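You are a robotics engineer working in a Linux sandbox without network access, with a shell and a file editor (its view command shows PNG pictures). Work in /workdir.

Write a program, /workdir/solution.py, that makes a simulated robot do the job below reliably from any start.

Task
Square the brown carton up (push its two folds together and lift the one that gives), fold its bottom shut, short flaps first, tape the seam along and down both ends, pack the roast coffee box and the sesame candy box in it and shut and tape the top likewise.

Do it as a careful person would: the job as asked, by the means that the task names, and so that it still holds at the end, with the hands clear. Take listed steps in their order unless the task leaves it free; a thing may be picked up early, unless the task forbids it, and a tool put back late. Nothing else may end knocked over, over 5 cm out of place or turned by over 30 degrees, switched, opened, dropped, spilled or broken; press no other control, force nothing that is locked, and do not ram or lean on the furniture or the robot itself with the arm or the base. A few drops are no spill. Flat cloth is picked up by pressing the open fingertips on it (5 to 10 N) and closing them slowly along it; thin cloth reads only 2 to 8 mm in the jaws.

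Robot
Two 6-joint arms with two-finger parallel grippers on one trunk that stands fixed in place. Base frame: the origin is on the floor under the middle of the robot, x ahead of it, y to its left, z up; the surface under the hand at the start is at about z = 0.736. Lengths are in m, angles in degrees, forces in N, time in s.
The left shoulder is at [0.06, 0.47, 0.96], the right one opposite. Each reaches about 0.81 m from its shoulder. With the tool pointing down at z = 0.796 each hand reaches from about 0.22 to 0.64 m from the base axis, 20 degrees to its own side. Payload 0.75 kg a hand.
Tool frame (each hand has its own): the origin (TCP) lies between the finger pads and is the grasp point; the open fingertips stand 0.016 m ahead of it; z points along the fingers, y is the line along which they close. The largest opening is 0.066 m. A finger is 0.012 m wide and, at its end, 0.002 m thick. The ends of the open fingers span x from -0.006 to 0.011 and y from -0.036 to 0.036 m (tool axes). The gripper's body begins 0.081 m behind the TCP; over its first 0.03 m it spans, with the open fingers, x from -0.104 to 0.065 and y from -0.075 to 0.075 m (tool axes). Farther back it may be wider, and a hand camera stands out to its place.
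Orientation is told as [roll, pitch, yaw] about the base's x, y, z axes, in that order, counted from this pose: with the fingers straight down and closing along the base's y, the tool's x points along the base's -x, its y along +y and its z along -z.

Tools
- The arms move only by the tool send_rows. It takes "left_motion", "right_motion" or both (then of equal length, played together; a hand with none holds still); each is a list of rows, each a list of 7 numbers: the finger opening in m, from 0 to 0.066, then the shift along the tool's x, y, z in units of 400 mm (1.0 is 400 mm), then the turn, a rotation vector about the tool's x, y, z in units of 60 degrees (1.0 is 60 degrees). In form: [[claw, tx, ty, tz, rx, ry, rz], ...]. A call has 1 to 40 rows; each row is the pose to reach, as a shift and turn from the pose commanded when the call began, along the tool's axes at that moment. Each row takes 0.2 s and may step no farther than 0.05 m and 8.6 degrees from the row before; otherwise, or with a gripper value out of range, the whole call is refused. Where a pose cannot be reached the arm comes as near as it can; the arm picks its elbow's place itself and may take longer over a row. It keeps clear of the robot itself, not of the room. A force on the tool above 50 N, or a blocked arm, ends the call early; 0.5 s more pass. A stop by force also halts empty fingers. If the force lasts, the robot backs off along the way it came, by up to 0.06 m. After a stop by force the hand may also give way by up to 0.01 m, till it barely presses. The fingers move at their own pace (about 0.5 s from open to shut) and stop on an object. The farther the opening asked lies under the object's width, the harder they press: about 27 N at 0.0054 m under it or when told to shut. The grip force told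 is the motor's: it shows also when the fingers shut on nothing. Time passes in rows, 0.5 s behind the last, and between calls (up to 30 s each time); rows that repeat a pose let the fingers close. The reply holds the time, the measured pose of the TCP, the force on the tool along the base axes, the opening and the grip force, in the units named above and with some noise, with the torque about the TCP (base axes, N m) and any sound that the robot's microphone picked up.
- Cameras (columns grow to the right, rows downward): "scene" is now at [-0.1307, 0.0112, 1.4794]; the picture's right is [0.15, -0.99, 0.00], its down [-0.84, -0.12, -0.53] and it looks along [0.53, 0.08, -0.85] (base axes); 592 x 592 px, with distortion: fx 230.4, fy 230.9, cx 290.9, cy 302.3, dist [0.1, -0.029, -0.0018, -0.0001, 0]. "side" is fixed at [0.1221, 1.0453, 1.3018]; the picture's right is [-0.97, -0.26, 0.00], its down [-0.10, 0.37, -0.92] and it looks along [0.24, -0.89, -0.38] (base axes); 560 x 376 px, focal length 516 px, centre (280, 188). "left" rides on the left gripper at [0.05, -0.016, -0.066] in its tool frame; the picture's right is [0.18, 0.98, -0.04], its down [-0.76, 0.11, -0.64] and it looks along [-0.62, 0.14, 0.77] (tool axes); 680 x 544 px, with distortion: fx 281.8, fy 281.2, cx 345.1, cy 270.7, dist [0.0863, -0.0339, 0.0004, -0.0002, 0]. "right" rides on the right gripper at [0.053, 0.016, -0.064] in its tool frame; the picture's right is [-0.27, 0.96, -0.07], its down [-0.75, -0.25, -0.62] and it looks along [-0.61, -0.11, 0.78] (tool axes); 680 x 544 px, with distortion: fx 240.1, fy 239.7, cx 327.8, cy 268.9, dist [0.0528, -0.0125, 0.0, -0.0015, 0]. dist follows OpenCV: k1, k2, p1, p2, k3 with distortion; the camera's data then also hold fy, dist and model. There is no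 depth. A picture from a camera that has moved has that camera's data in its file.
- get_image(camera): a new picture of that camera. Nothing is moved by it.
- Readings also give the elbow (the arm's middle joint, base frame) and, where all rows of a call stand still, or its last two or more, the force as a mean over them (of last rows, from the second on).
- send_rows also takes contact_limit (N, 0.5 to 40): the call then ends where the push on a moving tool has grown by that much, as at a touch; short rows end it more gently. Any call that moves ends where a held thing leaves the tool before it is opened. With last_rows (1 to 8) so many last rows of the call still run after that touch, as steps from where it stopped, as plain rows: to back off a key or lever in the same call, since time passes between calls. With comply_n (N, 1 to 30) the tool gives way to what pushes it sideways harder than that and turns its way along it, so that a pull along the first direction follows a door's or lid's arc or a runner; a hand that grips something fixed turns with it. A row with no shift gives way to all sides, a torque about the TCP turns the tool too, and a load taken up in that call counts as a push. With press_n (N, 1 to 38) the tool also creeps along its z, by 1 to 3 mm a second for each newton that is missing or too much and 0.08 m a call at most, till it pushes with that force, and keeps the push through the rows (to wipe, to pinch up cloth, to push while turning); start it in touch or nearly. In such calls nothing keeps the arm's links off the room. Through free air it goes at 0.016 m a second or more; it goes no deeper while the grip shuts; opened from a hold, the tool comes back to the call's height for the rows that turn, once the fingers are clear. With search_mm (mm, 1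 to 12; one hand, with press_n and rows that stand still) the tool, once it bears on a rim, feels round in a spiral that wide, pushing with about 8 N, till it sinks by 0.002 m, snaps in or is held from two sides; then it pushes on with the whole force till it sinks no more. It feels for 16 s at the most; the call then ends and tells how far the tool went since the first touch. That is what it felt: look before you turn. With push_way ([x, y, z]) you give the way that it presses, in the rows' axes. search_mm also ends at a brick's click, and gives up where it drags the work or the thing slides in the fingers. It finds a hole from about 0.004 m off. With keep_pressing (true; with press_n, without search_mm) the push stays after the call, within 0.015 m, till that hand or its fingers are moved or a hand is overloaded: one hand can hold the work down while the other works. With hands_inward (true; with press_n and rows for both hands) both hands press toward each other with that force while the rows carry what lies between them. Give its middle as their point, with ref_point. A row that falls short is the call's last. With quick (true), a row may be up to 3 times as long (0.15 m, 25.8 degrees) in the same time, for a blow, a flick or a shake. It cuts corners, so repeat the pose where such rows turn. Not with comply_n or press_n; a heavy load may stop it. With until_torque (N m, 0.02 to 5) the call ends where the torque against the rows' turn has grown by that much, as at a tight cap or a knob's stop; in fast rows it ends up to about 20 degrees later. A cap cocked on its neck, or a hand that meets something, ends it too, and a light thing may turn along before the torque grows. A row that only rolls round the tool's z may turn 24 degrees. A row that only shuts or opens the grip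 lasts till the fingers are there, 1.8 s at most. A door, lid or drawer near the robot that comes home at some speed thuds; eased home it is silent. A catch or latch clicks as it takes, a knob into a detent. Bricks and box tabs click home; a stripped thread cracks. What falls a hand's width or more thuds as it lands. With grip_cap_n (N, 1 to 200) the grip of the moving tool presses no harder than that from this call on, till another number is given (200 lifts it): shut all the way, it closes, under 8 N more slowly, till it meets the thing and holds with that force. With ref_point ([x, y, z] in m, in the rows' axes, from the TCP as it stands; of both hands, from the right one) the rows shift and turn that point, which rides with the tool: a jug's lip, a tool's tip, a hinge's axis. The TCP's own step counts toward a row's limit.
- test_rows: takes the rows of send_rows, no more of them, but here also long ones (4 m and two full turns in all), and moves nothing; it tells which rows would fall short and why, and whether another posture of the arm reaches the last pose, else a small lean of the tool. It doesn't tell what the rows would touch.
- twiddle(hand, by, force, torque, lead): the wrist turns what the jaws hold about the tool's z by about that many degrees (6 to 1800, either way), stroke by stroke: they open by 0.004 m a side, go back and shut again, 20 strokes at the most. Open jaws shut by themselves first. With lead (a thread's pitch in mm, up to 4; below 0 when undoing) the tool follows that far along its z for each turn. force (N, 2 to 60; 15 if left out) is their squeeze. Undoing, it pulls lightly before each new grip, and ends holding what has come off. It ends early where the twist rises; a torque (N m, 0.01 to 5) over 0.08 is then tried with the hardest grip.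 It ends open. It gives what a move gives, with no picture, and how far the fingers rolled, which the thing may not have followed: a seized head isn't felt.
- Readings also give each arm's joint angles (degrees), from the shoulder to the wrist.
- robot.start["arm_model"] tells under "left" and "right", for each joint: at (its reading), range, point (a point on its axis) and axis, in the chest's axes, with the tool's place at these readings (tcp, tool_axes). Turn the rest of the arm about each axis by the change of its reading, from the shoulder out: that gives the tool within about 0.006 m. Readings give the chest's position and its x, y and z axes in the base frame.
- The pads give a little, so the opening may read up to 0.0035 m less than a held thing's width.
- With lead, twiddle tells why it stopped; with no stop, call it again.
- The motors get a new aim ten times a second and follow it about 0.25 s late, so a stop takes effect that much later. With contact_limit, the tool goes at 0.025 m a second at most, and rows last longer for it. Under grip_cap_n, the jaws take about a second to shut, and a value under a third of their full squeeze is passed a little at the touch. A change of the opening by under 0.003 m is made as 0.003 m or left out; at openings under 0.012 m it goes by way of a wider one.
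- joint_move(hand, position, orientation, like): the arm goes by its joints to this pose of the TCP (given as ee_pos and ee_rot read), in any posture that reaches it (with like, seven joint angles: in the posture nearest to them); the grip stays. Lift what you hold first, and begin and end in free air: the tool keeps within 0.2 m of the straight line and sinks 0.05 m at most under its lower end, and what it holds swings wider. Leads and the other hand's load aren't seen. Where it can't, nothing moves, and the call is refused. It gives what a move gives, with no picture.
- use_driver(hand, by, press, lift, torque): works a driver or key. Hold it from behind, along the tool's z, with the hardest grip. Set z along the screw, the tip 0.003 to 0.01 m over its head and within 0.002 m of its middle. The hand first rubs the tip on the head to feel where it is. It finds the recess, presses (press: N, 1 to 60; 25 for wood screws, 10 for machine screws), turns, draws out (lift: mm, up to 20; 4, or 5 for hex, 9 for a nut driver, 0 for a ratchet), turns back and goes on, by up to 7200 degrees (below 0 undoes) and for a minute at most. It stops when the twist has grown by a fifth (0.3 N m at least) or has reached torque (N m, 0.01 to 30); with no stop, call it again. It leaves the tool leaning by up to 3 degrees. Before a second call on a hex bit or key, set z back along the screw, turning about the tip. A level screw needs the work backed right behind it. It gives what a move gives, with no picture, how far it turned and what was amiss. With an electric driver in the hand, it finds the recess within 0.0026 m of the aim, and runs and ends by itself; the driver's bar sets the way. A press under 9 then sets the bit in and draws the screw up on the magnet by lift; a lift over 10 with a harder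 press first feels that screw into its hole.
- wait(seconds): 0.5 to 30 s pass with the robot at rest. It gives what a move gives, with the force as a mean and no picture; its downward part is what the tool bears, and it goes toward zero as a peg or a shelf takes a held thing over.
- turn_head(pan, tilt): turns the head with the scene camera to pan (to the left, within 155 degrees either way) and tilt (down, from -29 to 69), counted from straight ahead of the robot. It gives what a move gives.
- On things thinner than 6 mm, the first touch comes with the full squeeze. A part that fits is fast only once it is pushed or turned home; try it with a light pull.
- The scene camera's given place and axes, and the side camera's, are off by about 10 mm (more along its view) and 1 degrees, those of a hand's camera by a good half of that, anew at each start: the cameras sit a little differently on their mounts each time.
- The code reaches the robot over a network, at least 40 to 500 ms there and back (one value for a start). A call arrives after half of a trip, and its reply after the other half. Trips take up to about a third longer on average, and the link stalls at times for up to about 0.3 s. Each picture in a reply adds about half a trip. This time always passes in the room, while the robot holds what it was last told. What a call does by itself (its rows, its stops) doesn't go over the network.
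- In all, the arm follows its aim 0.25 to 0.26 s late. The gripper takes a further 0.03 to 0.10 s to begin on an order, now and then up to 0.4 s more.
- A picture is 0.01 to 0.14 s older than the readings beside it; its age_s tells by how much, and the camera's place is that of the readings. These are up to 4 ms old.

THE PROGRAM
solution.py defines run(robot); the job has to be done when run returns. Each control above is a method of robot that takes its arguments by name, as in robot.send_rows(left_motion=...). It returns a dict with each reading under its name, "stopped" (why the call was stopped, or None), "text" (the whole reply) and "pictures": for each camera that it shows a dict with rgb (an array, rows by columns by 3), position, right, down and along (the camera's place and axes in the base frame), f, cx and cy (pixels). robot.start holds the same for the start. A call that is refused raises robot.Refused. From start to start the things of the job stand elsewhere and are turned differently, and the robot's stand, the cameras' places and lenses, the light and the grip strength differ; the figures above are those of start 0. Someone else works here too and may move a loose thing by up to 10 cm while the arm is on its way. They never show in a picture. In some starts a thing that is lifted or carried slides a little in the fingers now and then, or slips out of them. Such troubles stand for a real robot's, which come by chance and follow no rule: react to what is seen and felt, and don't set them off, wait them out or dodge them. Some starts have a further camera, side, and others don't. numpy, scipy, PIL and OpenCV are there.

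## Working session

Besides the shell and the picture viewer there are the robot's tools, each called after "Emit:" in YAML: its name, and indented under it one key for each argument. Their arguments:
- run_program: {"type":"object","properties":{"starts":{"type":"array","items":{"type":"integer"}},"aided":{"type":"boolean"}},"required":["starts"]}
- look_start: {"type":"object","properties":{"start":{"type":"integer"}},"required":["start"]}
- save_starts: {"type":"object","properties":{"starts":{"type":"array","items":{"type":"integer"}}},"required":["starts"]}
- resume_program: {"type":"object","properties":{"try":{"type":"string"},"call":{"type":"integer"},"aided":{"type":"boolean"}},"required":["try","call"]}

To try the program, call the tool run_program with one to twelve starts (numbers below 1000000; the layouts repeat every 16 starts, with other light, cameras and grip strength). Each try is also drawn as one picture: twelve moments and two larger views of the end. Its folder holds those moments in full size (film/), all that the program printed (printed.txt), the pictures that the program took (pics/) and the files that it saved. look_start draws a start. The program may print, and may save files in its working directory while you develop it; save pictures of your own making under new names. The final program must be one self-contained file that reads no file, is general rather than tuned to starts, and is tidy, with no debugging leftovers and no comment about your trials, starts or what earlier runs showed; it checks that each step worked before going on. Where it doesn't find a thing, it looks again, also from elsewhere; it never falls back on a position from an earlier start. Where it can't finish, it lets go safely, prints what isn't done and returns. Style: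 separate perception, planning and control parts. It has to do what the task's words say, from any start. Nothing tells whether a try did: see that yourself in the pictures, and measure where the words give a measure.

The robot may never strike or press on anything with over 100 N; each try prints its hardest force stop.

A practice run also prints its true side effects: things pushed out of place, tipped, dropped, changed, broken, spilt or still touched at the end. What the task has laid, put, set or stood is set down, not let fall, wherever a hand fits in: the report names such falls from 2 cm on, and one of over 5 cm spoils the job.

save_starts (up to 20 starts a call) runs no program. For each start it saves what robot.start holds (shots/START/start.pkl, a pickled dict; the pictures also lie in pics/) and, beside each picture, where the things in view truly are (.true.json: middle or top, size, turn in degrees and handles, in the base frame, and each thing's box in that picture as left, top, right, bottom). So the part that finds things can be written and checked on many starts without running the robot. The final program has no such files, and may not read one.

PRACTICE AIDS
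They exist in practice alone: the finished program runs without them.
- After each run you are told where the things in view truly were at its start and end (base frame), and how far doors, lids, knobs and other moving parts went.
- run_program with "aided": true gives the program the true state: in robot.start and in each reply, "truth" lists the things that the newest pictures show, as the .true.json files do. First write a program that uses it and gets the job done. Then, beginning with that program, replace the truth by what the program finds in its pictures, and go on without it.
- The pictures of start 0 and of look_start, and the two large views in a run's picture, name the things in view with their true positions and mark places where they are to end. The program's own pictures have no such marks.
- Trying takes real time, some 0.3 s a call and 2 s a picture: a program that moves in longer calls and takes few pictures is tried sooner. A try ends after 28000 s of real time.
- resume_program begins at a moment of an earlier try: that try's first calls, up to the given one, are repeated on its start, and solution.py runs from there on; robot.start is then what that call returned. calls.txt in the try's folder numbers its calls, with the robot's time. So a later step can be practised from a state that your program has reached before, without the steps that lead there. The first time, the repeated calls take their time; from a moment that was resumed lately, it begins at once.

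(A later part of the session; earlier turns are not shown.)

```bash
cd /workdir && for s in 80 88 83 94 90; do echo "== $s"; grep -n "^drop\|retry\|test:" runs/121_start$s/log.txt | cut -c1-260; done; ls dev; cat dev/lib.py
```

```text
== 80
321:drop 0 372 0@[ 68 -45]h117 0@[ 58 -45]h118 0@[ 48 -46]h118 0@[ 35 -45]h-28 0@[ 41 -54]h-28
340:  retry 462 the right hand cannot reach [0.63 0.57 0.87]
349:  retry 479 the tape gun is not to be seen
358:  retry 496 the tape gun is not to be seen
362:drop 1 LOST 449 90@[61 64]h82
== 88
395:drop 0 391 180@[ 46 -44]h118 180@[ 38 -45]h6 180@[ 34 -37]h22 180@[ 38 -45]h8 270@[ 33 -56]h27 270@[ 37 -47]h44 0@[ 40 -52]h61 0@[ 43 -55]h4
456:drop 1 531 270@[ 62 -41]h71 270@[ 37 -48]h-18 0@[ 40 -56]h26 0@[ 43 -55]h3
512:drop 2 603 0@[ 59 -40]h106 0@[ 49 -43]h104 0@[ 43 -55]h54 0@[ 43 -55]h3
566:drop 3 668 0@[ 57 -31]h77 0@[ 49 -37]h74 0@[ 36 -45]h3 0@[ 43 -55]h4
621:drop 4 731 0@[ 59 -43]h101 0@[ 49 -44]h101 0@[ 36 -45]h3 0@[ 43 -55]h4
737:  retry 909 the tape gun is not back in its place
841:  retry 1022 the tape gun is not back in its place
947:  retry 1141 the tape gun is not back in its place
951:drop 5 LOST 796 0@[ 54 -21]h161 90@[ 53 -19]h-124 90@[ 53 -19]h-125 90@[ 53 -19]h-125 90@[ 53 -19]h-125 90@[ 53 -19]h-125 90@[ 53 -19]h-125 90@[ 53 -19]h-125 90@[ 53 -19]h-125 90@[ 53 -19]h-125 90@[ 53 -19]h-125 90@[ 53 -19]h-125 90@[ 53 -19]h-125 90@[ 53 
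== 83
291:drop 0 316 0@[ 67 -21]h167 0@[ 60 -28]h163 0@[ 54 -35]h158 0@[ 55 -41]h-24
347:  retry 433 the right hand cannot reach [0.67 0.63 0.86]
356:  retry 450 the tape gun is not to be seen
365:  retry 467 the tape gun is not to be seen
369:drop 1 LOST 379 180@[ 68 -30]h-96 180@[ 60 -36]h-96 180@[ 53 -41]h-99 90@[72 76]h-94
== 94
269:test:  stopped in row 2 (left hand): the force on the tool passed its limit at 50 N (the readings are from after the stop); the commanded pose is now the measured one
302:drop 0 375 0@[ 59 -34]h146 0@[ 51 -40]h141 0@[ 43 -59]h-2
417:  retry 535 the tape gun is not back in its place
523:  retry 653 the tape gun is not back in its place
627:  retry 766 the tape gun is not back in its place
631:drop 1 LOST 425 90@[ 56 -42]h164 90@[ 56 -42]h165 90@[ 56 -42]h165 90@[ 56 -42]h166 90@[ 56 -42]h166 90@[ 56 -42]h166 90@[ 57 -42]h166 90@[ 56 -42]h166 90@[ 56 -42]h166 90@[ 56 -42]h166 90@[ 56 -42]h166 90@[ 56 -42]h166 90@[ 56 -42]h166 90@[ 57 -42]h166 90
== 90
288:drop 0 315 0@[ 71 -31]h153 0@[ 62 -33]h-169 0@[ 53 -38]h-173 0@[ 49 -46]h-26
333:drop 1 376 0@[ 63 -37]h137 0@[ 54 -41]h135 0@[ 49 -46]h-25
432:drop 2 427 180@[ 72 -45]h-161 180@[ 62 -46]h-164 180@[ 51 -46]h-164 180@[ 42 -46]h-20 270@[ 39 -50]h-12 0@[ 40 -48]h-17 0@[ 50 -46]h-25
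497:  retry 608 the tape gun is not to be seen
506:  retry 625 the tape gun is not to be seen
515:  retry 642 the tape gun is not to be seen
519:drop 3 LOST 542 180@[ 64 -40]h-169 180@[ 54 -43]h-173 180@[ 42 -45]h-20
__pycache__
_a.py
a_geometry.py
allstarts.py
ba.py
boxcand.py
build.sh
cal1.pkl
cal13.pkl
calstudy.py
cam.py
coll.py
ctl.py
dry.py
dry2.py
dryall.sh
drymany.sh
ed.py
edgestat.py
ends.py
fin.py
fine.py
fitmodel.py
fitmodel2.py
fitsag.py
gaps.py
gunmap.py
gunreg.py
gunsides.py
gunswing.py
handview.py
harness.py
held.py
inside.py
kin.py
lc.sh
lg.sh
lib.py
mk.sh
mkcal.py
mkd.sh
mont.py
reachmap.py
rebox.py
rebox2.py
rec.py
recarton.py
regun.py
regun2.py
regun3.py
roller.py
sc.py
seal.py
steps.py
stiff.py
strips.py
t_cal.py
t_cal2.py
t_grasp.py
t_gun.py
t_lay.py
t_occ.py
t_spot.py
t_stand.py
wl.py
wrap.py
x_recal.py
"""loads src/* into one namespace, with true file names in tracebacks"""
import glob as _g,pickle,json,sys,time
for _f in sorted(_g.glob('/workdir/src/[a-z]_*.py')): exec(compile(open(_f).read(),_f,'exec'))
np.set_printoptions(precision=3,suppress=True,linewidth=200)
def truth(k):
    return {t['name']:t for j in(k%16,k%16+16) for f in sorted(_g.glob(f'/workdir/shots/{j}/pics/*.true.json')) for t in json.load(open(f))['things']}
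def start(k): return pickle.load(open(f'/workdir/shots/{k}/start.pkl','rb'))
def draw(view,shapes,zoom=3,pad=25,box=None):
    im=cv2.resize((view.rgb[...,::-1]*170).clip(0,255).astype(np.uint8),None,fx=zoom,fy=zoom,interpolation=cv2.INTER_CUBIC); A=[]
    for solids in shapes:
        m,n=view.outline(solids); P=view.project(marked_points(solids,m)); A.append(P); e=view.edges(solids,2.5)
        for p in P: cv2.circle(im,tuple(((p+.5)*zoom).astype(int).tolist()),1,(255,0,0),-1)
        for p in e.pixels: cv2.circle(im,tuple(((p+.5)*zoom).astype(int).tolist()),1,(0,255,0),-1)
    A=np.vstack(A+[np.zeros((0,2))])
    if box is None and not len(A): return im
    x0,y0,x1,y1=(np.array(box if box is not None else np.r_[A.min(0)-pad,A.max(0)+pad]).clip(0)*zoom).astype(int); return im[y0:y1,x0:x1]
def sheet(T,cols,w,h,out='/tmp/m.png',names=None):
    R=[]
    for i,t in enumerate(T):
        s=min(w/t.shape[1],h/t.shape[0]); t=cv2.resize(t,(max(1,int(t.shape[1]*s)),max(1,int(t.shape[0]*s))),interpolation=cv2.INTER_AREA); t=np.pad(t,((0,h-t.shape[0]),(0,w-t.shape[1]),(0,0)))
        if names: cv2.putText(t,str(names[i]),(3,14),0,.5,(0,0,255))
        R.append(t)
    while len(R)%cols: R.append(R[0]*0)
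    cv2.imwrite(out,np.vstack([np.hstack(R[i:i+cols]) for i in range(0,len(R),cols)]))
_fit=fit; LAST=[]
def fit(*a,**k):
    r=_fit(*a,**k); LAST.append(r); return r
def old(run,name):
    p=pickle.load(open(f'/workdir/runs/{run:03d}_start1/shot_{name}.pkl','rb')); v=View(p,told_camera(p)); v.hide(np.zeros((0,4))); v.truth={t['name']:t for t in p['truth']}; return v

def dev_steps(J): return [(n,(lambda s=s:J.attempt(*s))) for n,s in zip('cal places room1 room lay recal open stand square fold tape turn splay coffee candy fold2 tape2 park'.split(),J.steps().values())]
def recs(r):
    f=open(f'/workdir/runs/{r}/rec.pkl','rb')
    while True:
        try: yield pickle.load(f)
        except EOFError: return
def state(r): return pickle.load(open(f'/workdir/runs/{r}.pkl','rb'))[0]
```

```bash
cd /workdir && sed -n 296,320p runs/121_start86/log.txt | cut -c1-230; echo; grep -n "" runs/121_start90/log.txt | sed -n 455,497p | cut -c1-230; cat dev/mont.py; ls runs/121_start90/pics | tail -30
```

```text
  403 765s [release_gun:613<slide_gun:644<restore_gun:701] r [ 392 -411  760] lag[2 0 0] F[ 3  1 -3] g21.6/33N
  404 767s [release_gun:614<slide_gun:644<restore_gun:701] r [ 394 -412  761] lag[ 0  1 -1] F[ 4  1 -3] g49.7/0N
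  405 769s [release_gun:615<slide_gun:644<restore_gun:701] r [ 394 -412  841] lag[ 0  0 -1] F[-2  1 -3] g49.7/0N
  406 774s [swing:132<park:152<restore_gun:702] r [ 365 -541 1126] lag[ 0 -1 -2] F[ 0  0 -3] g49.7/0N
408 see_gun [restore_gun:698] [ 0.464 -0.449  0.787] -21 err [ 6 -5  1] handle [ 6 -3  7] sup [0.72, 0.27, 0.42, 0.25, 0.97] 0.9s
  409 780s [swing:132<travel:139<grip_gun:599] r [ 407 -412  859] lag[1 3 0] F[1 0 3] g65.8/0N
412 see_gun [grip_gun:600<slide_gun:641<restore_gun:701] [ 0.459 -0.442  0.787] -21 err [ 0 -2  1] handle [ 0 -1  7] sup [0.29, 0.25, 0.78, 0.15, 0.77] 1.3s
  413 785s [grip_gun:603<slide_gun:641<restore_gun:701] r [ 403 -405  816] lag[ 0  2 -2] F[ 2 -1  3] g49.7/0N
  414 787s [grip_gun:604<slide_gun:641<restore_gun:701] r [ 402 -402  769] lag[ 1 -1  2] F[-1  0  2] g49.7/0N
  415 789s [grip_gun:604<slide_gun:641<restore_gun:701] r [ 402 -402  758] lag[ 0 -1  1] F[ 1 -1  2] g49.7/0N
  416 791s [grip_gun:605<slide_gun:641<restore_gun:701] r [ 402 -402  757] lag[ 1 -1  2] F[1 0 1] g21.6/33N
  417 792s [slide_gun:643<restore_gun:701] r [ 405 -411  776] lag[3 1 4] F[ 6  1 -7] g21.6/33N
  418 794s [slide_gun:643<restore_gun:701] r [ 406 -412  794] lag[1 0 1] F[ 1  0 -1] g21.6/33N
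  419 796s [slide_gun:643<restore_gun:701] r [ 406 -417  802] lag[-1  1  0] F[-3  2 -1] g21.6/33N
  420 797s [slide_gun:643<restore_gun:701] r [ 404 -421  801] lag[-1  1  0] F[-2  1  0] g21.6/33N
  421 798s [slide_gun:643<restore_gun:701] r [ 403 -421  800] lag[0 0 1] F[-2  1 -1] g21.6/33N
  422 800s [release_gun:613<slide_gun:644<restore_gun:701] r [ 401 -420  798] lag[2 0 2] F[-2  2 -1] g21.6/32N
  423 801s [release_gun:614<slide_gun:644<restore_gun:701] r [ 402 -420  798] lag[1 0 2] F[-1  0  0] g49.9/0N
  424 803s [release_gun:615<slide_gun:644<restore_gun:701] r [ 436 -486  832] lag[-1  0  1] F[-1  1 -4] g49.9/1N
  heard 425 thud, thud
  425 807s [swing:132<park:152<restore_gun:702] r [ 367 -541 1127] lag[-3 -1 -3] F[ 0 -1 -3] g49.7/0N
  428 810s [swing:132<park:152<glances:59] r [ 367 -541 1127] lag[-2 -1 -3] F[ 0 -1 -4] g49.7/0N
430 see_gun [restore_gun:698] [ 0.263 -0.468  0.776] -94 sup [0.3, 0.5, 0.0, 0.36, 0.0, 0.32, 0.55, 0.0, 0.38, 0.0] 1.5s
  431 822s [swing:132<travel:139<drag_gun:622] r [ 228 -501  906] lag[ 1  1 -1] F[ 3 -1  1] g0.0/23N
  432 823s [drag_gun:623<slide_gun:637<restore_gun:701] r [ 227 -501  906] lag[ 2  1 -1] F[ 4 -1  1] g0.0/23N

455:  552 1059s [drag_gun:628<slide_gun:637<restore_gun:701] r [ 526 -415  904] lag[-2 -1 -4] F[-1  0 -3] g0.0/23N
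456:  553 1061s [swing:132<park:152<restore_gun:702] r [ 361 -544 1121] lag[-2  0 -1] F[ 1  0 -2] g0.0/23N
457:555 see_gun [restore_gun:698] [ 0.542 -0.422  0.799] -173 sup [0.38, 0.23, 0.94, 0.46, 0.92] 0.9s
458:  556 1068s [swing:132<travel:139<grip_gun:599] r [ 609 -429  871] lag[ 1 -2  1] F[-9 -1  0] g65.9/0N
459:559 see_gun [grip_gun:600<slide_gun:641<restore_gun:701] [ 0.541 -0.421  0.799] -173 err [ 4  0 -2] handle [ 4  2 -2] sup [0.26, 0.14, 0.91, 0.21, 0.9] 1.3s
460:  560 1073s [grip_gun:603<slide_gun:641<restore_gun:701] r [ 609 -429  825] lag[0 0 1] F[1 0 2] g49.7/0N
461:  561 1075s [grip_gun:604<slide_gun:641<restore_gun:701] r [ 608 -429  781] lag[ 1 -1  2] F[-4 -1  2] g49.7/0N
462:  562 1076s [grip_gun:604<slide_gun:641<restore_gun:701] r [ 607 -429  769] lag[ 2 -1  2] F[-4 -1  2] g49.7/0N
463:  563 1078s [grip_gun:605<slide_gun:641<restore_gun:701] r [ 607 -429  768] lag[ 1 -1  3] F[-6  0  1] g21.6/29N
464:  564 1080s [slide_gun:643<restore_gun:701] r [ 592 -410  771] lag[-1  0  1] F[10  1 -5] g21.6/29N
465:  565 1082s [slide_gun:643<restore_gun:701] r [ 562 -391  772] lag[0 1 1] F[ 8  2 -4] g21.6/28N
466:  566 1084s [slide_gun:643<restore_gun:701] r [ 526 -375  772] lag[ 0 -1  0] F[ 7  2 -4] g21.6/29N
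467:  567 1086s [slide_gun:643<restore_gun:701] r [ 482 -372  772] lag[2 1 0] F[ 6  2 -6] g21.6/29N
468:  568 1088s [slide_gun:643<restore_gun:701] r [ 441 -375  773] lag[ 0  0 -1] F[ 5  1 -5] g21.6/29N
469:  569 1090s [slide_gun:643<restore_gun:701] r [ 400 -388  772] lag[-1 -1  0] F[ 4  1 -4] g21.6/29N
470:  570 1092s [slide_gun:643<restore_gun:701] r [ 364 -410  772] lag[ 0 -2  0] F[ 4  1 -6] g21.6/29N
471:  571 1093s [slide_gun:643<restore_gun:701] r [ 365 -410  773] lag[-1 -1  0] F[ 4  2 -5] g21.6/29N
472:  572 1094s [release_gun:613<slide_gun:644<restore_gun:701] r [ 364 -411  772] lag[ 0 -1  0] F[ 4  1 -4] g21.6/29N
473:  573 1096s [release_gun:614<slide_gun:644<restore_gun:701] r [ 364 -411  772] lag[-1  0  0] F[ 4  0 -3] g49.7/0N
474:  574 1097s [release_gun:615<slide_gun:644<restore_gun:701] r [ 365 -411  852] lag[-1  0  1] F[ 0  0 -3] g49.7/0N
475:  575 1103s [swing:132<park:152<restore_gun:702] r [ 360 -544 1122] lag[-2  0 -2] F[ 0  1 -3] g49.7/0N
476:577 see_gun [restore_gun:698] [ 0.423 -0.45   0.799] -20 sup [0.43, 0.3, 0.83, 0.25, 0.83] 0.9s
477:  578 1108s [swing:132<travel:139<grip_gun:599] r [ 366 -411  869] lag[ 2 -1  3] F[0 0 1] g65.9/0N
478:581 see_gun [grip_gun:600<slide_gun:641<restore_gun:701] [ 0.42  -0.447  0.799] -20 err [6 0 0] handle [6 0 6] sup [0.17, 0.26, 0.74, 0.18, 0.74] 1.3s
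479:  582 1114s [grip_gun:603<slide_gun:641<restore_gun:701] r [ 364 -408  827] lag[0 0 0] F[ 1 -1  3] g49.7/0N
480:  583 1116s [grip_gun:604<slide_gun:641<restore_gun:701] r [ 364 -407  782] lag[ 0 -1  2] F[1 0 2] g49.7/0N
481:  584 1118s [grip_gun:604<slide_gun:641<restore_gun:701] r [ 361 -407  770] lag[2 0 1] F[ 0 -1  2] g49.7/0N
482:  585 1120s [grip_gun:605<slide_gun:641<restore_gun:701] r [ 362 -406  770] lag[ 2 -1  2] F[-2  1  3] g22.0/29N
483:  586 1121s [slide_gun:643<restore_gun:701] r [ 365 -412  789] lag[ 3 -1  3] F[ 4  0 -6] g21.6/29N
484:  587 1123s [slide_gun:643<restore_gun:701] r [ 366 -416  806] lag[0 2 1] F[1 0 0] g21.6/29N
485:  588 1125s [slide_gun:643<restore_gun:701] r [ 365 -418  812] lag[0 1 1] F[-3  3 -1] g21.6/28N
486:  589 1127s [slide_gun:643<restore_gun:701] r [ 362 -422  813] lag[0 0 0] F[-1  2 -1] g21.6/29N
487:  590 1128s [slide_gun:643<restore_gun:701] r [ 362 -422  812] lag[0 0 1] F[-1  2  0] g21.6/28N
488:  591 1129s [release_gun:613<slide_gun:644<restore_gun:701] r [ 361 -422  811] lag[ 1 -1  2] F[-2  1 -2] g21.6/29N
489:  592 1131s [release_gun:614<slide_gun:644<restore_gun:701] r [ 361 -422  811] lag[1 0 2] F[-1  1  2] g49.7/0N
490:  593 1132s [release_gun:615<slide_gun:644<restore_gun:701] r [ 394 -488  845] lag[1 1 0] F[-2  1 -4] g49.7/1N
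491:  594 1136s [swing:132<park:152<restore_gun:702] r [ 360 -547 1122] lag[-2  3 -2] F[ 0  0 -3] g49.7/0N
492:  597 1140s [swing:132<park:152<glances:59] r [ 360 -547 1122] lag[-2  3 -2] F[ 0 -2 -3] g49.7/0N
493:  600 1146s [swing:132<glances:65<seek:77] r [ 361 -447  974] lag[ 0 -1  0] F[ 0 -1  2] g65.9/0N
494:  604 1158s [swing:132<glances:65<seek:77] r [ 311  -72 1026] lag[-10  10 -10] F[ -7 -22   6] g63.4/0N
495:  608 1168s [swing:132<park:152<glances:67] r [ 361 -543 1123] lag[-2 -2 -3] F[-4  1 -3] g65.9/0N
496:608 see_gun [restore_gun:698] FAILED (the tape gun is not to be seen) guess  sup [0.45, 0.27, 0.38, 0.47, 0.1, 0.45, 0.29, 0.37, 0.33, 0.11, 0.09, 0.26, 0.05, 0.05, 0.07, 0.0, 0.22, 0.24, 0.0, 0.0] 4.1s
497:  retry 608 the tape gun is not to be seen
#!/usr/bin/env python3
"""mont.py out cols width files... (suffix :r = rotate 180, :x0,y0,x1,y1 = crop)"""
import sys,cv2,numpy as np,os
out,cols,w=sys.argv[1],int(sys.argv[2]),int(sys.argv[3]); T=[]
crop=os.environ.get('CROP')
for f in sys.argv[4:]:
    parts=f.split(':'); im=cv2.imread(parts[0])
    if crop and len(parts)==1: parts.append(crop)
    for o in parts[1:]:
        if o=='r': im=im[::-1,::-1]
        elif o: x0,y0,x1,y1=map(int,o.split(',')); im=im[y0:y1,x0:x1]
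    s=w/im.shape[1]; im=cv2.resize(im,(w,int(im.shape[0]*s)),interpolation=cv2.INTER_CUBIC if s>1 else cv2.INTER_AREA)
    cv2.putText(im,os.path.basename(parts[0])[:-4],(3,14),0,0.5,(0,0,255),1); T.append(im)
h=max(t.shape[0] for t in T); T=[np.pad(t,((0,h-t.shape[0]),(0,0),(0,0))) for t in T]
while len(T)%cols: T.append(T[0]*0)
cv2.imwrite(out,np.vstack([np.hstack(T[i:i+cols]) for i in range(0,len(T),cols)]))
637_right.json
637_right.png
640_scene.json
640_scene.png
641_right.json
641_right.png
647_scene.json
647_scene.png
650_scene.json
650_scene.png
653_scene.json
653_scene.png
654_right.json
654_right.png
657_scene.json
657_scene.png
658_right.json
658_right.png
664_scene.json
664_scene.png
667_scene.json
667_scene.png
670_scene.json
670_scene.png
671_right.json
671_right.png
674_scene.json
674_scene.png
675_right.json
675_right.png
```

View /workdir/runs/121_start90/film.png

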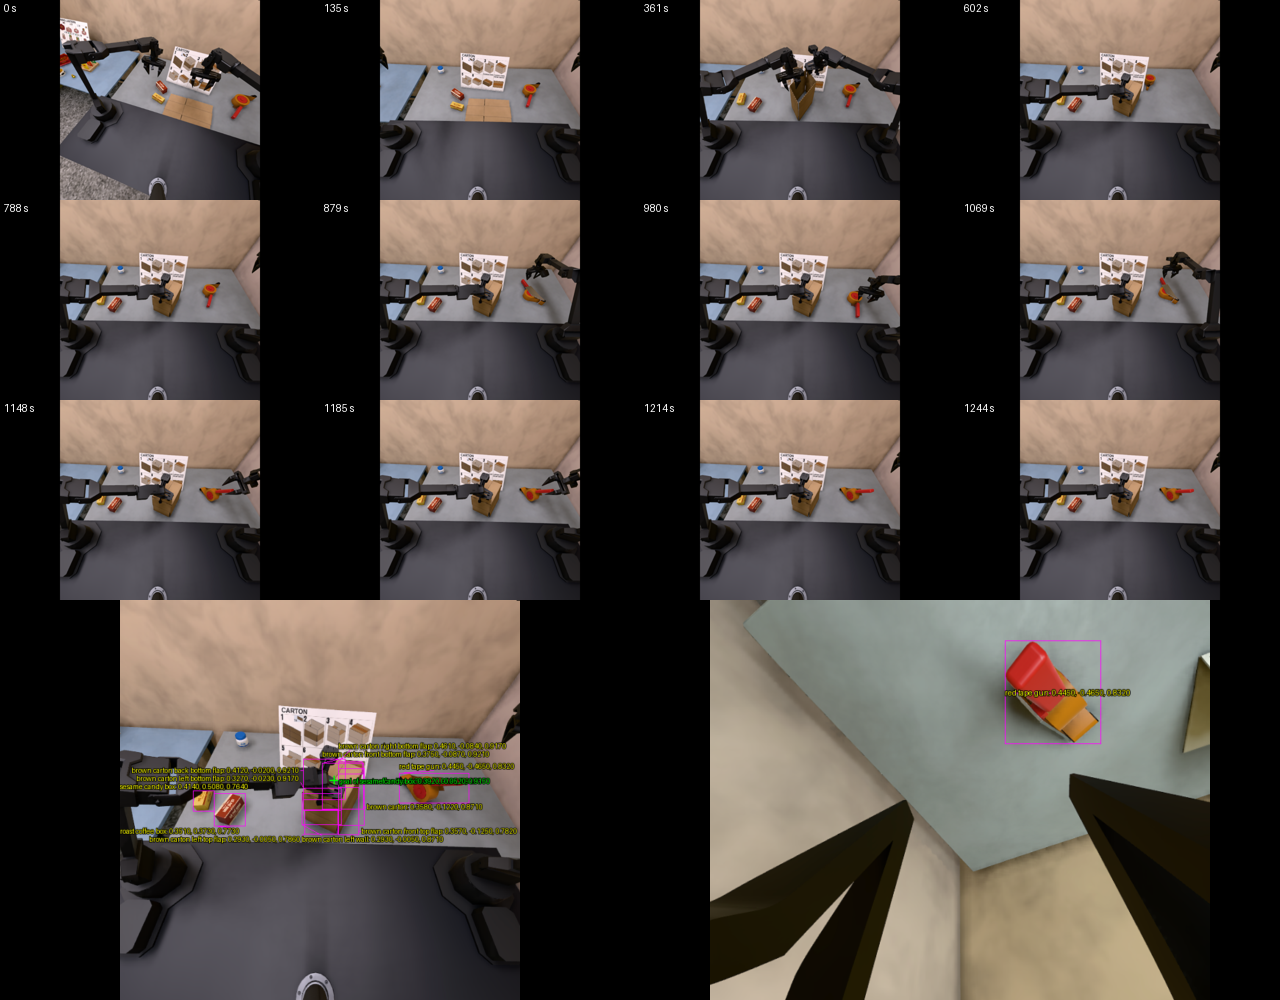

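```bash
cd /workdir && ls runs/121_start90/pics | grep png | sed -n '/^57[0-9]/,/^61/p' | tr '\n' ' '; ls runs/121_start90/film; python3 dev/mont.py /tmp/m.png 3 520 runs/121_start90/pics/577_scene.png:380,180,560,360 runs/121_start90/pics/596_scene.png:380,180,560,360 runs/121_start90/pics/603_right.png runs/121_start90/pics/581_right.png runs/121_start86/pics/412_right.png runs/121_start86/pics/427_scene.png:380,180,592,400
```

```text
578_scene.png 589_scene.png 592_scene.png 593_right.png 611_scene.png 00_0s.png
01_135s.png
02_361s.png
03_602s.png
04_788s.png
05_879s.png
06_980s.png
07_1069s.png
08_1148s.png
09_1185s.png
10_1214s.png
11_1244s.png[ WARN:0@0.007] global loadsave.cpp:275 findDecoder imread_('runs/121_start90/pics/577_scene.png'): can't open/read file: check file path/integrity
Traceback (most recent call last):
  File "/workdir/dev/mont.py", line 11, in <module>
    elif o: x0,y0,x1,y1=map(int,o.split(',')); im=im[y0:y1,x0:x1]
                                                  ~~^^^^^^^^^^^^^
TypeError: 'NoneType' object is not subscriptable
```

View /tmp/m.png

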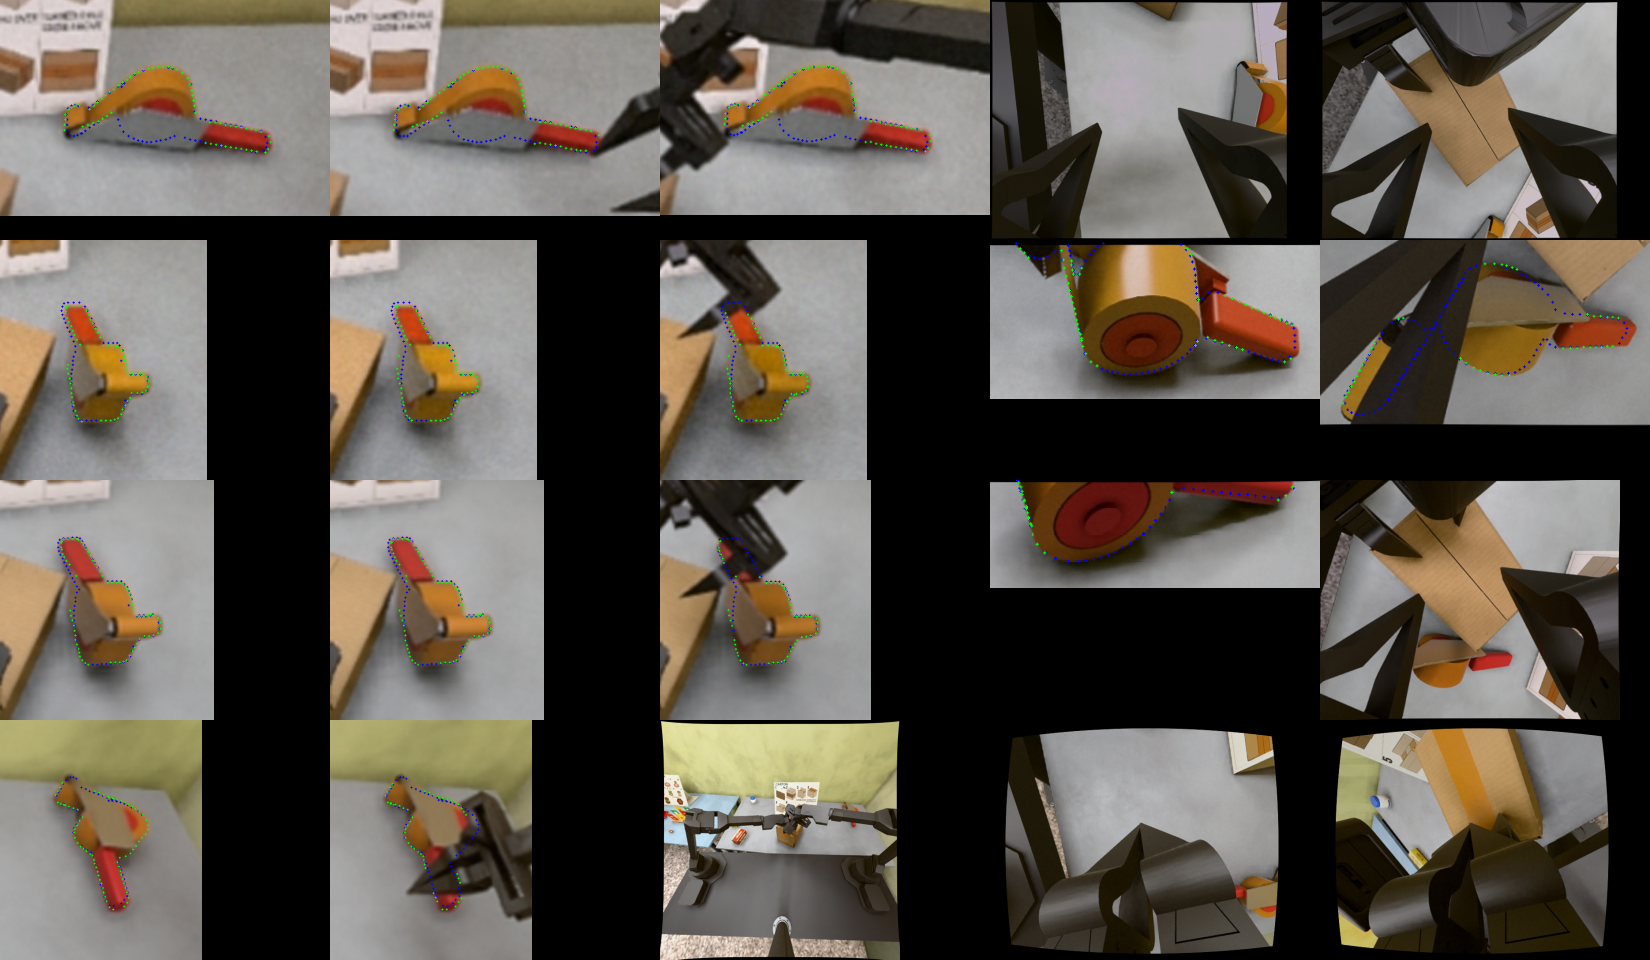

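```bash
cd /workdir && ls runs/121_start90/pics | grep png | tail -22 | tr '\n' ' '; echo; ls runs/121_start86/pics | grep png | sed -n '/^4[0-4]/p' | tr '\n' ' '; ls runs/121_start88/pics | grep png | sed -n '/^4[0-9]/p' | tr '\n' ' '; grep "see_gun" runs/121_start88/log.txt | sed -n 5,22p | cut -c1-170
```

```text
593_right.png 611_scene.png 614_scene.png 615_right.png 630_scene.png 633_scene.png 636_scene.png 637_right.png 640_scene.png 641_right.png 647_scene.png 650_scene.png 653_scene.png 654_right.png 657_scene.png 658_right.png 664_scene.png 667_scene.png 670_scene.png 671_right.png 674_scene.png 675_right.png 
400_right.png 412_scene.png 423_scene.png 426_scene.png 427_right.png 445_scene.png 448_scene.png 449_right.png 400_scene.png 403_scene.png 404_right.png 416_scene.png 417_right.png 429_scene.png 432_scene.png 433_right.png 449_scene.png 452_scene.png 453_right.png 468_scene.png 471_scene.png 472_right.png 484_scene.png 487_scene.png 488_right.png 381 see_gun [grip_gun:600<lift_gun:656] [ 0.433 -0.547  0.73 ] 4 err [-4  0  0] handle [-5  2  0] sup [0.9, 0.28, 0.32, 0.22, 0.9] 1.3s
393 see_gun [restore_gun:698] [ 0.467 -0.434  0.787] 118 err [-1 -1  1] handle [-3 -2  7] sup [0.2, 0.26, 0.84, 0.39] 0.8s
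397 see_gun [grip_gun:600<slide_gun:641<restore_gun:701] [ 0.465 -0.433  0.787] 117 err [-3  0  1] handle [-5 -2  7] sup [0.25, 0.19, 0.72, 0.35, 0.72] 1.4s
413 see_gun [restore_gun:698] [ 0.381 -0.444  0.787] 6 err [ 1 -1  0] handle [0 6 7] sup [0.86, 0.43, 0.93, 0.49, 0.91] 0.9s
417 see_gun [grip_gun:600<slide_gun:641<restore_gun:701] [ 0.378 -0.443  0.787] 7 err [-1 -2  1] handle [-1  2  7] sup [0.61, 0.42, 0.68, 0.39, 0.63] 1.4s
432 see_gun [restore_gun:698] [ 0.348 -0.367  0.787] 22 err [1 2 1] handle [-2  9  7] sup [0.44, 0.62, 0.96, 0.23, 0.08] 0.9s
436 see_gun [grip_gun:600<slide_gun:641<restore_gun:701] [ 0.349 -0.369  0.787] 25 err [2 0 1] handle [1 3 7] sup [0.31, 0.34, 0.63, 0.13, 0.61] 1.3s
448 see_gun [restore_gun:698] [ 0.381 -0.449  0.787] 8 err [0 0 1] handle [0 7 7] sup [0.39, 0.43, 0.92, 0.21, 0.9] 0.9s
452 see_gun [grip_gun:600<slide_gun:641<restore_gun:701] [ 0.383 -0.45   0.787] 9 err [ 2 -1  1] handle [2 3 7] sup [0.29, 0.21, 0.62, 0.1, 0.61] 1.3s
467 see_gun [restore_gun:698] [ 0.331 -0.555  0.779] 27 err [-3  0  0] handle [-5  2  0] sup [0.48, 0.32, 0.22, 0.84, 0.06] 0.8s
478 see_gun [restore_gun:698] [ 0.378 -0.464  0.779] 44 err [-2  0  0] handle [-4  2  0] sup [0.62, 0.29, 0.32, 0.88, 0.87] 0.9s
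482 see_gun [grip_gun:600<slide_gun:641<restore_gun:701] [ 0.378 -0.464  0.779] 44 err [-2  0  0] handle [-3  2  0] sup [0.38, 0.32, 0.15, 0.82, 0.82] 1.3s
497 see_gun [restore_gun:698] [ 0.404 -0.513  0.73 ] 61 err [-5  1  0] handle [-5  1  0] sup [0.94, 0.31, 0.49, 0.5, 0.17] 0.9s
501 see_gun [grip_gun:600<slide_gun:641<restore_gun:701] [ 0.404 -0.513  0.73 ] 61 err [-4  1  0] handle [-4  1  0] sup [0.88, 0.18, 0.3, 0.3, 0.88] 1.3s
515 see_gun [restore_gun:698] [ 0.431 -0.547  0.73 ] 4 err [-3  1  0] handle [-4  1  0] sup [0.93, 0.49, 0.48, 0.53, 0.93] 0.9s
517 see_gun [lift_gun:649] [ 0.431 -0.547  0.73 ] 4 err [-3  1  0] handle [-4  1  0] sup [0.94, 0.47, 0.48, 0.53, 0.94] 0.9s
521 see_gun [grip_gun:600<lift_gun:656] [ 0.431 -0.547  0.73 ] 4 err [-4  1  0] handle [-4  1  0] sup [0.9, 0.28, 0.38, 0.22, 0.9] 1.3s
533 see_gun [restore_gun:698] [ 0.624 -0.41   0.779] 71 err [ 1 -2  0] handle [-1 -2  0] sup [0.54, 0.43, 0.35, 0.73] 0.9s
```

```bash
cd /workdir && python3 dev/mont.py /tmp/m.png 3 520 runs/121_start90/pics/611_scene.png:380,180,560,360 runs/121_start90/pics/630_scene.png:380,180,560,360 runs/121_start90/pics/637_right.png runs/121_start90/pics/615_right.png runs/121_start86/pics/427_right.png runs/121_start86/pics/445_scene.png:380,180,592,400
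```

```text
(no output)
```

View /tmp/m.png

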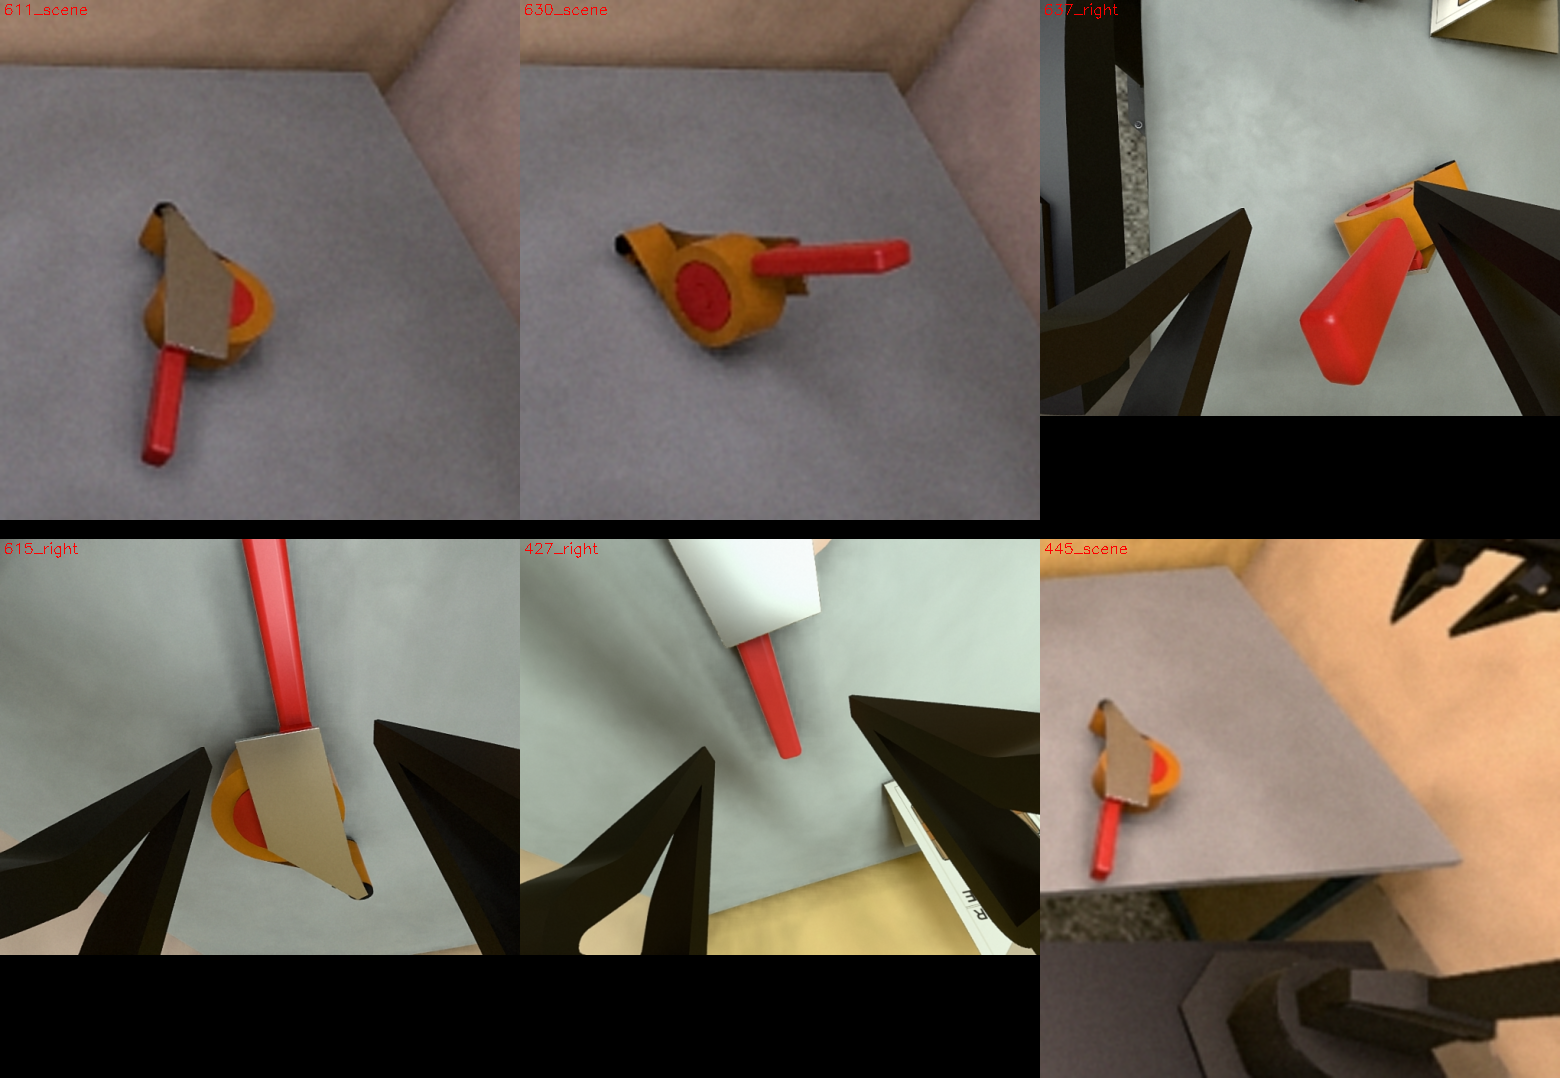

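```bash
cd /workdir && sed -n 630,668p runs/121_start88/log.txt | cut -c1-200; echo; sed -n 310,345p runs/121_start94/log.txt | cut -c1-200; ls runs/121_start88/v8[0-3]*png runs/121_start88/v79*png runs/121_start94/v4[2-5]*png
```

```text
  792 1440s [swing:132] r [ 511 -250 1131] lag[ 1 -1 -2] F[ 2  0 -7] g21.8/33N nose[ 225 -116   42]
  heard 793 thud
  793 1443s [] r [ 509 -249 1141] lag[  3  -1 -12] F[-1  1 -2] g65.7/0N nose[ 226 -113   53]
  794 1444s [clear_hand:906<let_go:924] r [ 508 -249 1145] lag[ 0  0 -3] F[ 1  0 -3] g65.7/0N
  795 1446s [clear_hand:918<let_go:924] r [ 483 -298 1188] lag[ 2  1 -2] F[ 1  0 -2] g65.7/0N
  796 1450s [swing:132<park:152<let_go:929] r [ 361 -555 1120] lag[1 1 1] F[ 4 -1  3] g65.7/0N
798 see_gun [restore_gun:698] [ 0.548 -0.208  0.73 ] 161 err [ 27 -40   0] handle [  96 -147    0] sup [0.51, 0.0, 0.02, 0.31] 0.8s
  799 1456s [swing:132<travel:139<drag_gun:622] r [ 528 -209  851] lag[-1 -2 -5] F[-4 -3  3] g0.0/24N
  800 1457s [drag_gun:623<slide_gun:637<restore_gun:701] r [ 528 -209  851] lag[-1 -2 -5] F[-3 -3  3] g0.0/24N
  801 1458s [drag_gun:623<slide_gun:637<restore_gun:701] r [ 538 -198  852] lag[-11 -13 -46] F[-14  -9  38] g0.0/24N
  802 1460s [drag_gun:624<slide_gun:637<restore_gun:701] r [ 538 -199  852] lag[-11 -13 -46] F[-12  -8  41] g0.0/23N
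  803 1463s [drag_gun:625<slide_gun:637<restore_gun:701] r [ 483 -255  838] lag[-12 -36 -31] F[12 20 31] g0.0/24N
  804 1464s [drag_gun:625<slide_gun:637<restore_gun:701] r [ 480 -263  835] lag[ -9 -27 -29] F[ 6 16 42] g0.0/24N
  805 1466s [drag_gun:627<slide_gun:637<restore_gun:701] r [ 480 -262  839] lag[-1 -1 -3] F[ 1 -1 -3] g0.0/24N
  806 1467s [drag_gun:628<slide_gun:637<restore_gun:701] r [ 480 -263  917] lag[-1  0 -1] F[ 0  0 -3] g0.0/24N
  807 1470s [swing:132<park:152<restore_gun:702] r [ 362 -554 1121] lag[ 1 -1  1] F[ 0  1 -2] g0.0/24N
  810 1474s [swing:132<park:152<glances:59] r [ 362 -554 1121] lag[ 1 -1  1] F[ 1  0 -3] g0.0/23N
812 see_gun [restore_gun:698] [ 0.536 -0.181  0.776] -124 err [-11   5  17] handle [ 15 -11 -11] sup [0.33, 0.23, 0.51, 0.07, 0.07, 0.86, 0.59, 0.51, 0.19, 0.06] 1.8s
  813 1480s [swing:132<travel:139<drag_gun:622] r [ 487 -187  906] lag[ 0 -6 -2] F[-4 -2  1] g0.0/24N
  814 1481s [drag_gun:623<slide_gun:637<restore_gun:701] r [ 487 -187  906] lag[ 0 -6 -2] F[-3 -3  1] g0.0/24N
  815 1483s [drag_gun:623<slide_gun:637<restore_gun:701] r [ 492 -194  873] lag[ -4   0 -10] F[ 1 -2 11] g0.0/24N
  816 1484s [drag_gun:624<slide_gun:637<restore_gun:701] r [ 492 -195  872] lag[-4  2 -9] F[ 2 -1 19] g0.0/23N
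  817 1488s [drag_gun:625<slide_gun:637<restore_gun:701] r [ 430 -280  847] lag[ 8  3 17] F[ 5  3 -2] g0.0/23N
  818 1489s [drag_gun:625<slide_gun:637<restore_gun:701] r [ 432 -279  856] lag[6 2 8] F[ 2  1 -2] g0.0/24N
  819 1490s [drag_gun:627<slide_gun:637<restore_gun:701] r [ 433 -278  857] lag[-1 -1 -1] F[ 0  0 -3] g0.0/24N
  820 1492s [drag_gun:628<slide_gun:637<restore_gun:701] r [ 433 -278  938] lag[-1 -1 -2] F[ 0  0 -3] g0.0/23N
  821 1495s [swing:132<park:152<restore_gun:702] r [ 361 -557 1123] lag[ 1  2 -2] F[ 0  0 -3] g0.0/24N
823 see_gun [restore_gun:698] [ 0.538 -0.182  0.776] -125 err [-9  5 17] handle [ 17 -12 -11] sup [0.15, 0.54, 0.5, 0.18, 0.09] 0.9s
  824 1502s [swing:132<travel:139<drag_gun:622] r [ 488 -189  903] lag[ 1 -5  0] F[-5 -3  0] g0.0/24N
  825 1503s [drag_gun:623<slide_gun:637<restore_gun:701] r [ 488 -189  903] lag[ 1 -5  0] F[-4 -3  0] g0.0/23N
  826 1504s [drag_gun:623<slide_gun:637<restore_gun:701] r [ 491 -194  867] lag[-2  0 -3] F[3 0 4] g0.0/24N
  827 1506s [drag_gun:624<slide_gun:637<restore_gun:701] r [ 487 -202  855] lag[2 8 9] F[ 6 -1  5] g0.0/23N
  828 1509s [drag_gun:625<slide_gun:637<restore_gun:701] r [ 430 -282  848] lag[ 9  5 17] F[ 4  2 -2] g0.0/24N
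  829 1510s [drag_gun:625<slide_gun:637<restore_gun:701] r [ 433 -282  856] lag[6 5 8] F[ 0  0 -4] g0.0/24N
  830 1512s [drag_gun:627<slide_gun:637<restore_gun:701] r [ 434 -281  858] lag[-1 -1 -2] F[ 0  0 -3] g0.0/24N
  831 1513s [drag_gun:628<slide_gun:637<restore_gun:701] r [ 434 -281  938] lag[-1 -1 -1] F[ 0 -1 -3] g0.0/24N
  832 1516s [swing:132<park:152<restore_gun:702] r [ 361 -557 1124] lag[ 2  3 -2] F[ 0  0 -3] g0.0/24N
834 see_gun [restore_gun:698] [ 0.538 -0.182  0.776] -125 err [-9  4 17] handle [ 19 -13 -11] sup [0.19, 0.61, 0.39, 0.17, 0.1] 0.8s
  835 1522s [swing:132<travel:139<drag_gun:622] r [ 489 -189  903] lag[ 1 -5  0] F[-5 -3  0] g0.0/24N

  420 700s [lift_gun:659] r [ 388 -598  814] lag[ 1 -2  2] F[ 2 -3 -9] g21.8/33N nose[ 413 -423  -89]
  421 706s [swing:132] r [ 517 -293 1122] lag[-2 -1  0] F[-5 -1 -5] g21.8/33N nose[112 -96  52]
  heard 422 thud
  422 709s [] r [ 519 -294 1125] lag[-4 -1 -3] F[-3 -1 -1] g65.7/0N nose[115 -95  54]
  423 710s [clear_hand:906<let_go:924] r [ 521 -294 1126] lag[-2  0 -1] F[-6 -1 -3] g65.7/0N
  424 711s [clear_hand:918<let_go:924] r [ 492 -344 1167] lag[ 0  0 -1] F[ 0  0 -2] g65.7/0N
  425 714s [swing:132<park:152<let_go:929] r [ 368 -551 1122] lag[-1  0 -1] F[ 4 -1  3] g65.7/0N
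427 see_gun [restore_gun:698] [ 0.567 -0.416  0.781] 164 err [109 -62 -41] handle [ 149  -81 -150] sup [0.23, 0.57, 0.18, 0.38] 0.9s
  428 720s [swing:132<travel:139<drag_gun:622] r [ 539 -376  908] lag[ 1 -1  1] F[0 0 3] g0.0/26N
  429 721s [drag_gun:623<slide_gun:637<restore_gun:701] r [ 539 -376  908] lag[ 1 -1  1] F[ 1 -1  2] g0.0/26N
  430 722s [drag_gun:623<slide_gun:637<restore_gun:701] r [ 539 -376  869] lag[ 0 -1  1] F[1 0 2] g0.0/26N
  431 724s [drag_gun:624<slide_gun:637<restore_gun:701] r [ 534 -378  863] lag[6 0 7] F[0 0 2] g0.0/26N
  432 727s [drag_gun:625<slide_gun:637<restore_gun:701] r [ 439 -399  857] lag[ 5  1 12] F[ 5  1 -2] g0.0/26N
  433 728s [drag_gun:625<slide_gun:637<restore_gun:701] r [ 436 -399  860] lag[8 2 9] F[ 0  0 -4] g0.0/26N
  434 729s [drag_gun:627<slide_gun:637<restore_gun:701] r [ 438 -399  863] lag[-2 -1 -2] F[ 1  1 -4] g0.0/26N
  435 730s [drag_gun:628<slide_gun:637<restore_gun:701] r [ 436 -400  942] lag[ 0  0 -2] F[ 1  0 -2] g0.0/26N
  436 732s [swing:132<park:152<restore_gun:702] r [ 365 -553 1122] lag[2 1 0] F[ 0  1 -3] g0.0/26N
438 see_gun [restore_gun:698] [ 0.566 -0.416  0.781] 165 err [109 -61 -41] handle [ 147  -81 -150] sup [0.25, 0.55, 0.16, 0.36, 0.02] 0.9s
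  439 738s [swing:132<travel:139<drag_gun:622] r [ 537 -376  907] lag[ 2 -1  2] F[0 0 3] g0.0/26N
  440 739s [drag_gun:623<slide_gun:637<restore_gun:701] r [ 538 -376  907] lag[ 1 -1  2] F[ 0 -1  1] g0.0/26N
  441 740s [drag_gun:623<slide_gun:637<restore_gun:701] r [ 539 -376  870] lag[ 0 -1 -1] F[0 0 2] g0.0/26N
  442 742s [drag_gun:624<slide_gun:637<restore_gun:701] r [ 533 -378  862] lag[6 1 7] F[1 0 2] g0.0/26N
  443 745s [drag_gun:625<slide_gun:637<restore_gun:701] r [ 437 -400  858] lag[ 6  2 12] F[ 5  2 -2] g0.0/26N
  444 746s [drag_gun:625<slide_gun:637<restore_gun:701] r [ 438 -401  863] lag[6 3 6] F[ 3  1 -3] g0.0/26N
  445 747s [drag_gun:627<slide_gun:637<restore_gun:701] r [ 440 -400  865] lag[-2 -1 -2] F[ 0  1 -4] g0.0/26N
  446 749s [drag_gun:628<slide_gun:637<restore_gun:701] r [ 440 -400  946] lag[-2  0 -3] F[ 1  0 -2] g0.0/26N
  447 751s [swing:132<park:152<restore_gun:702] r [ 367 -550 1122] lag[-1 -2  0] F[ 0  0 -3] g0.0/26N
449 see_gun [restore_gun:698] [ 0.568 -0.416  0.781] 165 err [110 -61 -41] handle [ 149  -81 -150] sup [0.24, 0.56, 0.16, 0.38, 0.02] 0.9s
  450 756s [swing:132<travel:139<drag_gun:622] r [ 540 -373  908] lag[ 0 -4  1] F[1 0 2] g0.0/26N
  451 757s [drag_gun:623<slide_gun:637<restore_gun:701] r [ 540 -373  907] lag[ 0 -4  2] F[0 0 2] g0.0/26N
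  452 758s [drag_gun:623<slide_gun:637<restore_gun:701] r [ 539 -374  869] lag[ 2 -3  0] F[1 0 2] g0.0/26N
  453 760s [drag_gun:624<slide_gun:637<restore_gun:701] r [ 533 -377  860] lag[7 0 9] F[-1  0  3] g0.0/26N
  454 763s [drag_gun:625<slide_gun:637<restore_gun:701] r [ 440 -401  858] lag[ 5  4 11] F[ 6  1 -1] g0.0/26N
  455 764s [drag_gun:625<slide_gun:637<restore_gun:701] r [ 438 -403  861] lag[7 5 8] F[ 2  0 -2] g0.0/26N
  456 766s [drag_gun:627<slide_gun:637<restore_gun:701] r [ 439 -402  863] lag[-1  0 -2] F[ 0  1 -4] g0.0/26N
  457 767s [drag_gun:628<slide_gun:637<restore_gun:701] r [ 439 -403  942] lag[-1  0 -1] F[ 0  0 -3] g0.0/26N
runs/121_start88/v798_gun.png
runs/121_start88/v812_gun.png
runs/121_start88/v823_gun.png
runs/121_start88/v834_gun.png
runs/121_start94/v427_gun.png
runs/121_start94/v438_gun.png
runs/121_start94/v449_gun.png
```

```bash
cd /workdir && python3 dev/mont.py /tmp/m.png 3 480 runs/121_start88/v798_gun.png runs/121_start88/v823_gun.png runs/121_start94/v427_gun.png
```

```text
(no output)
```

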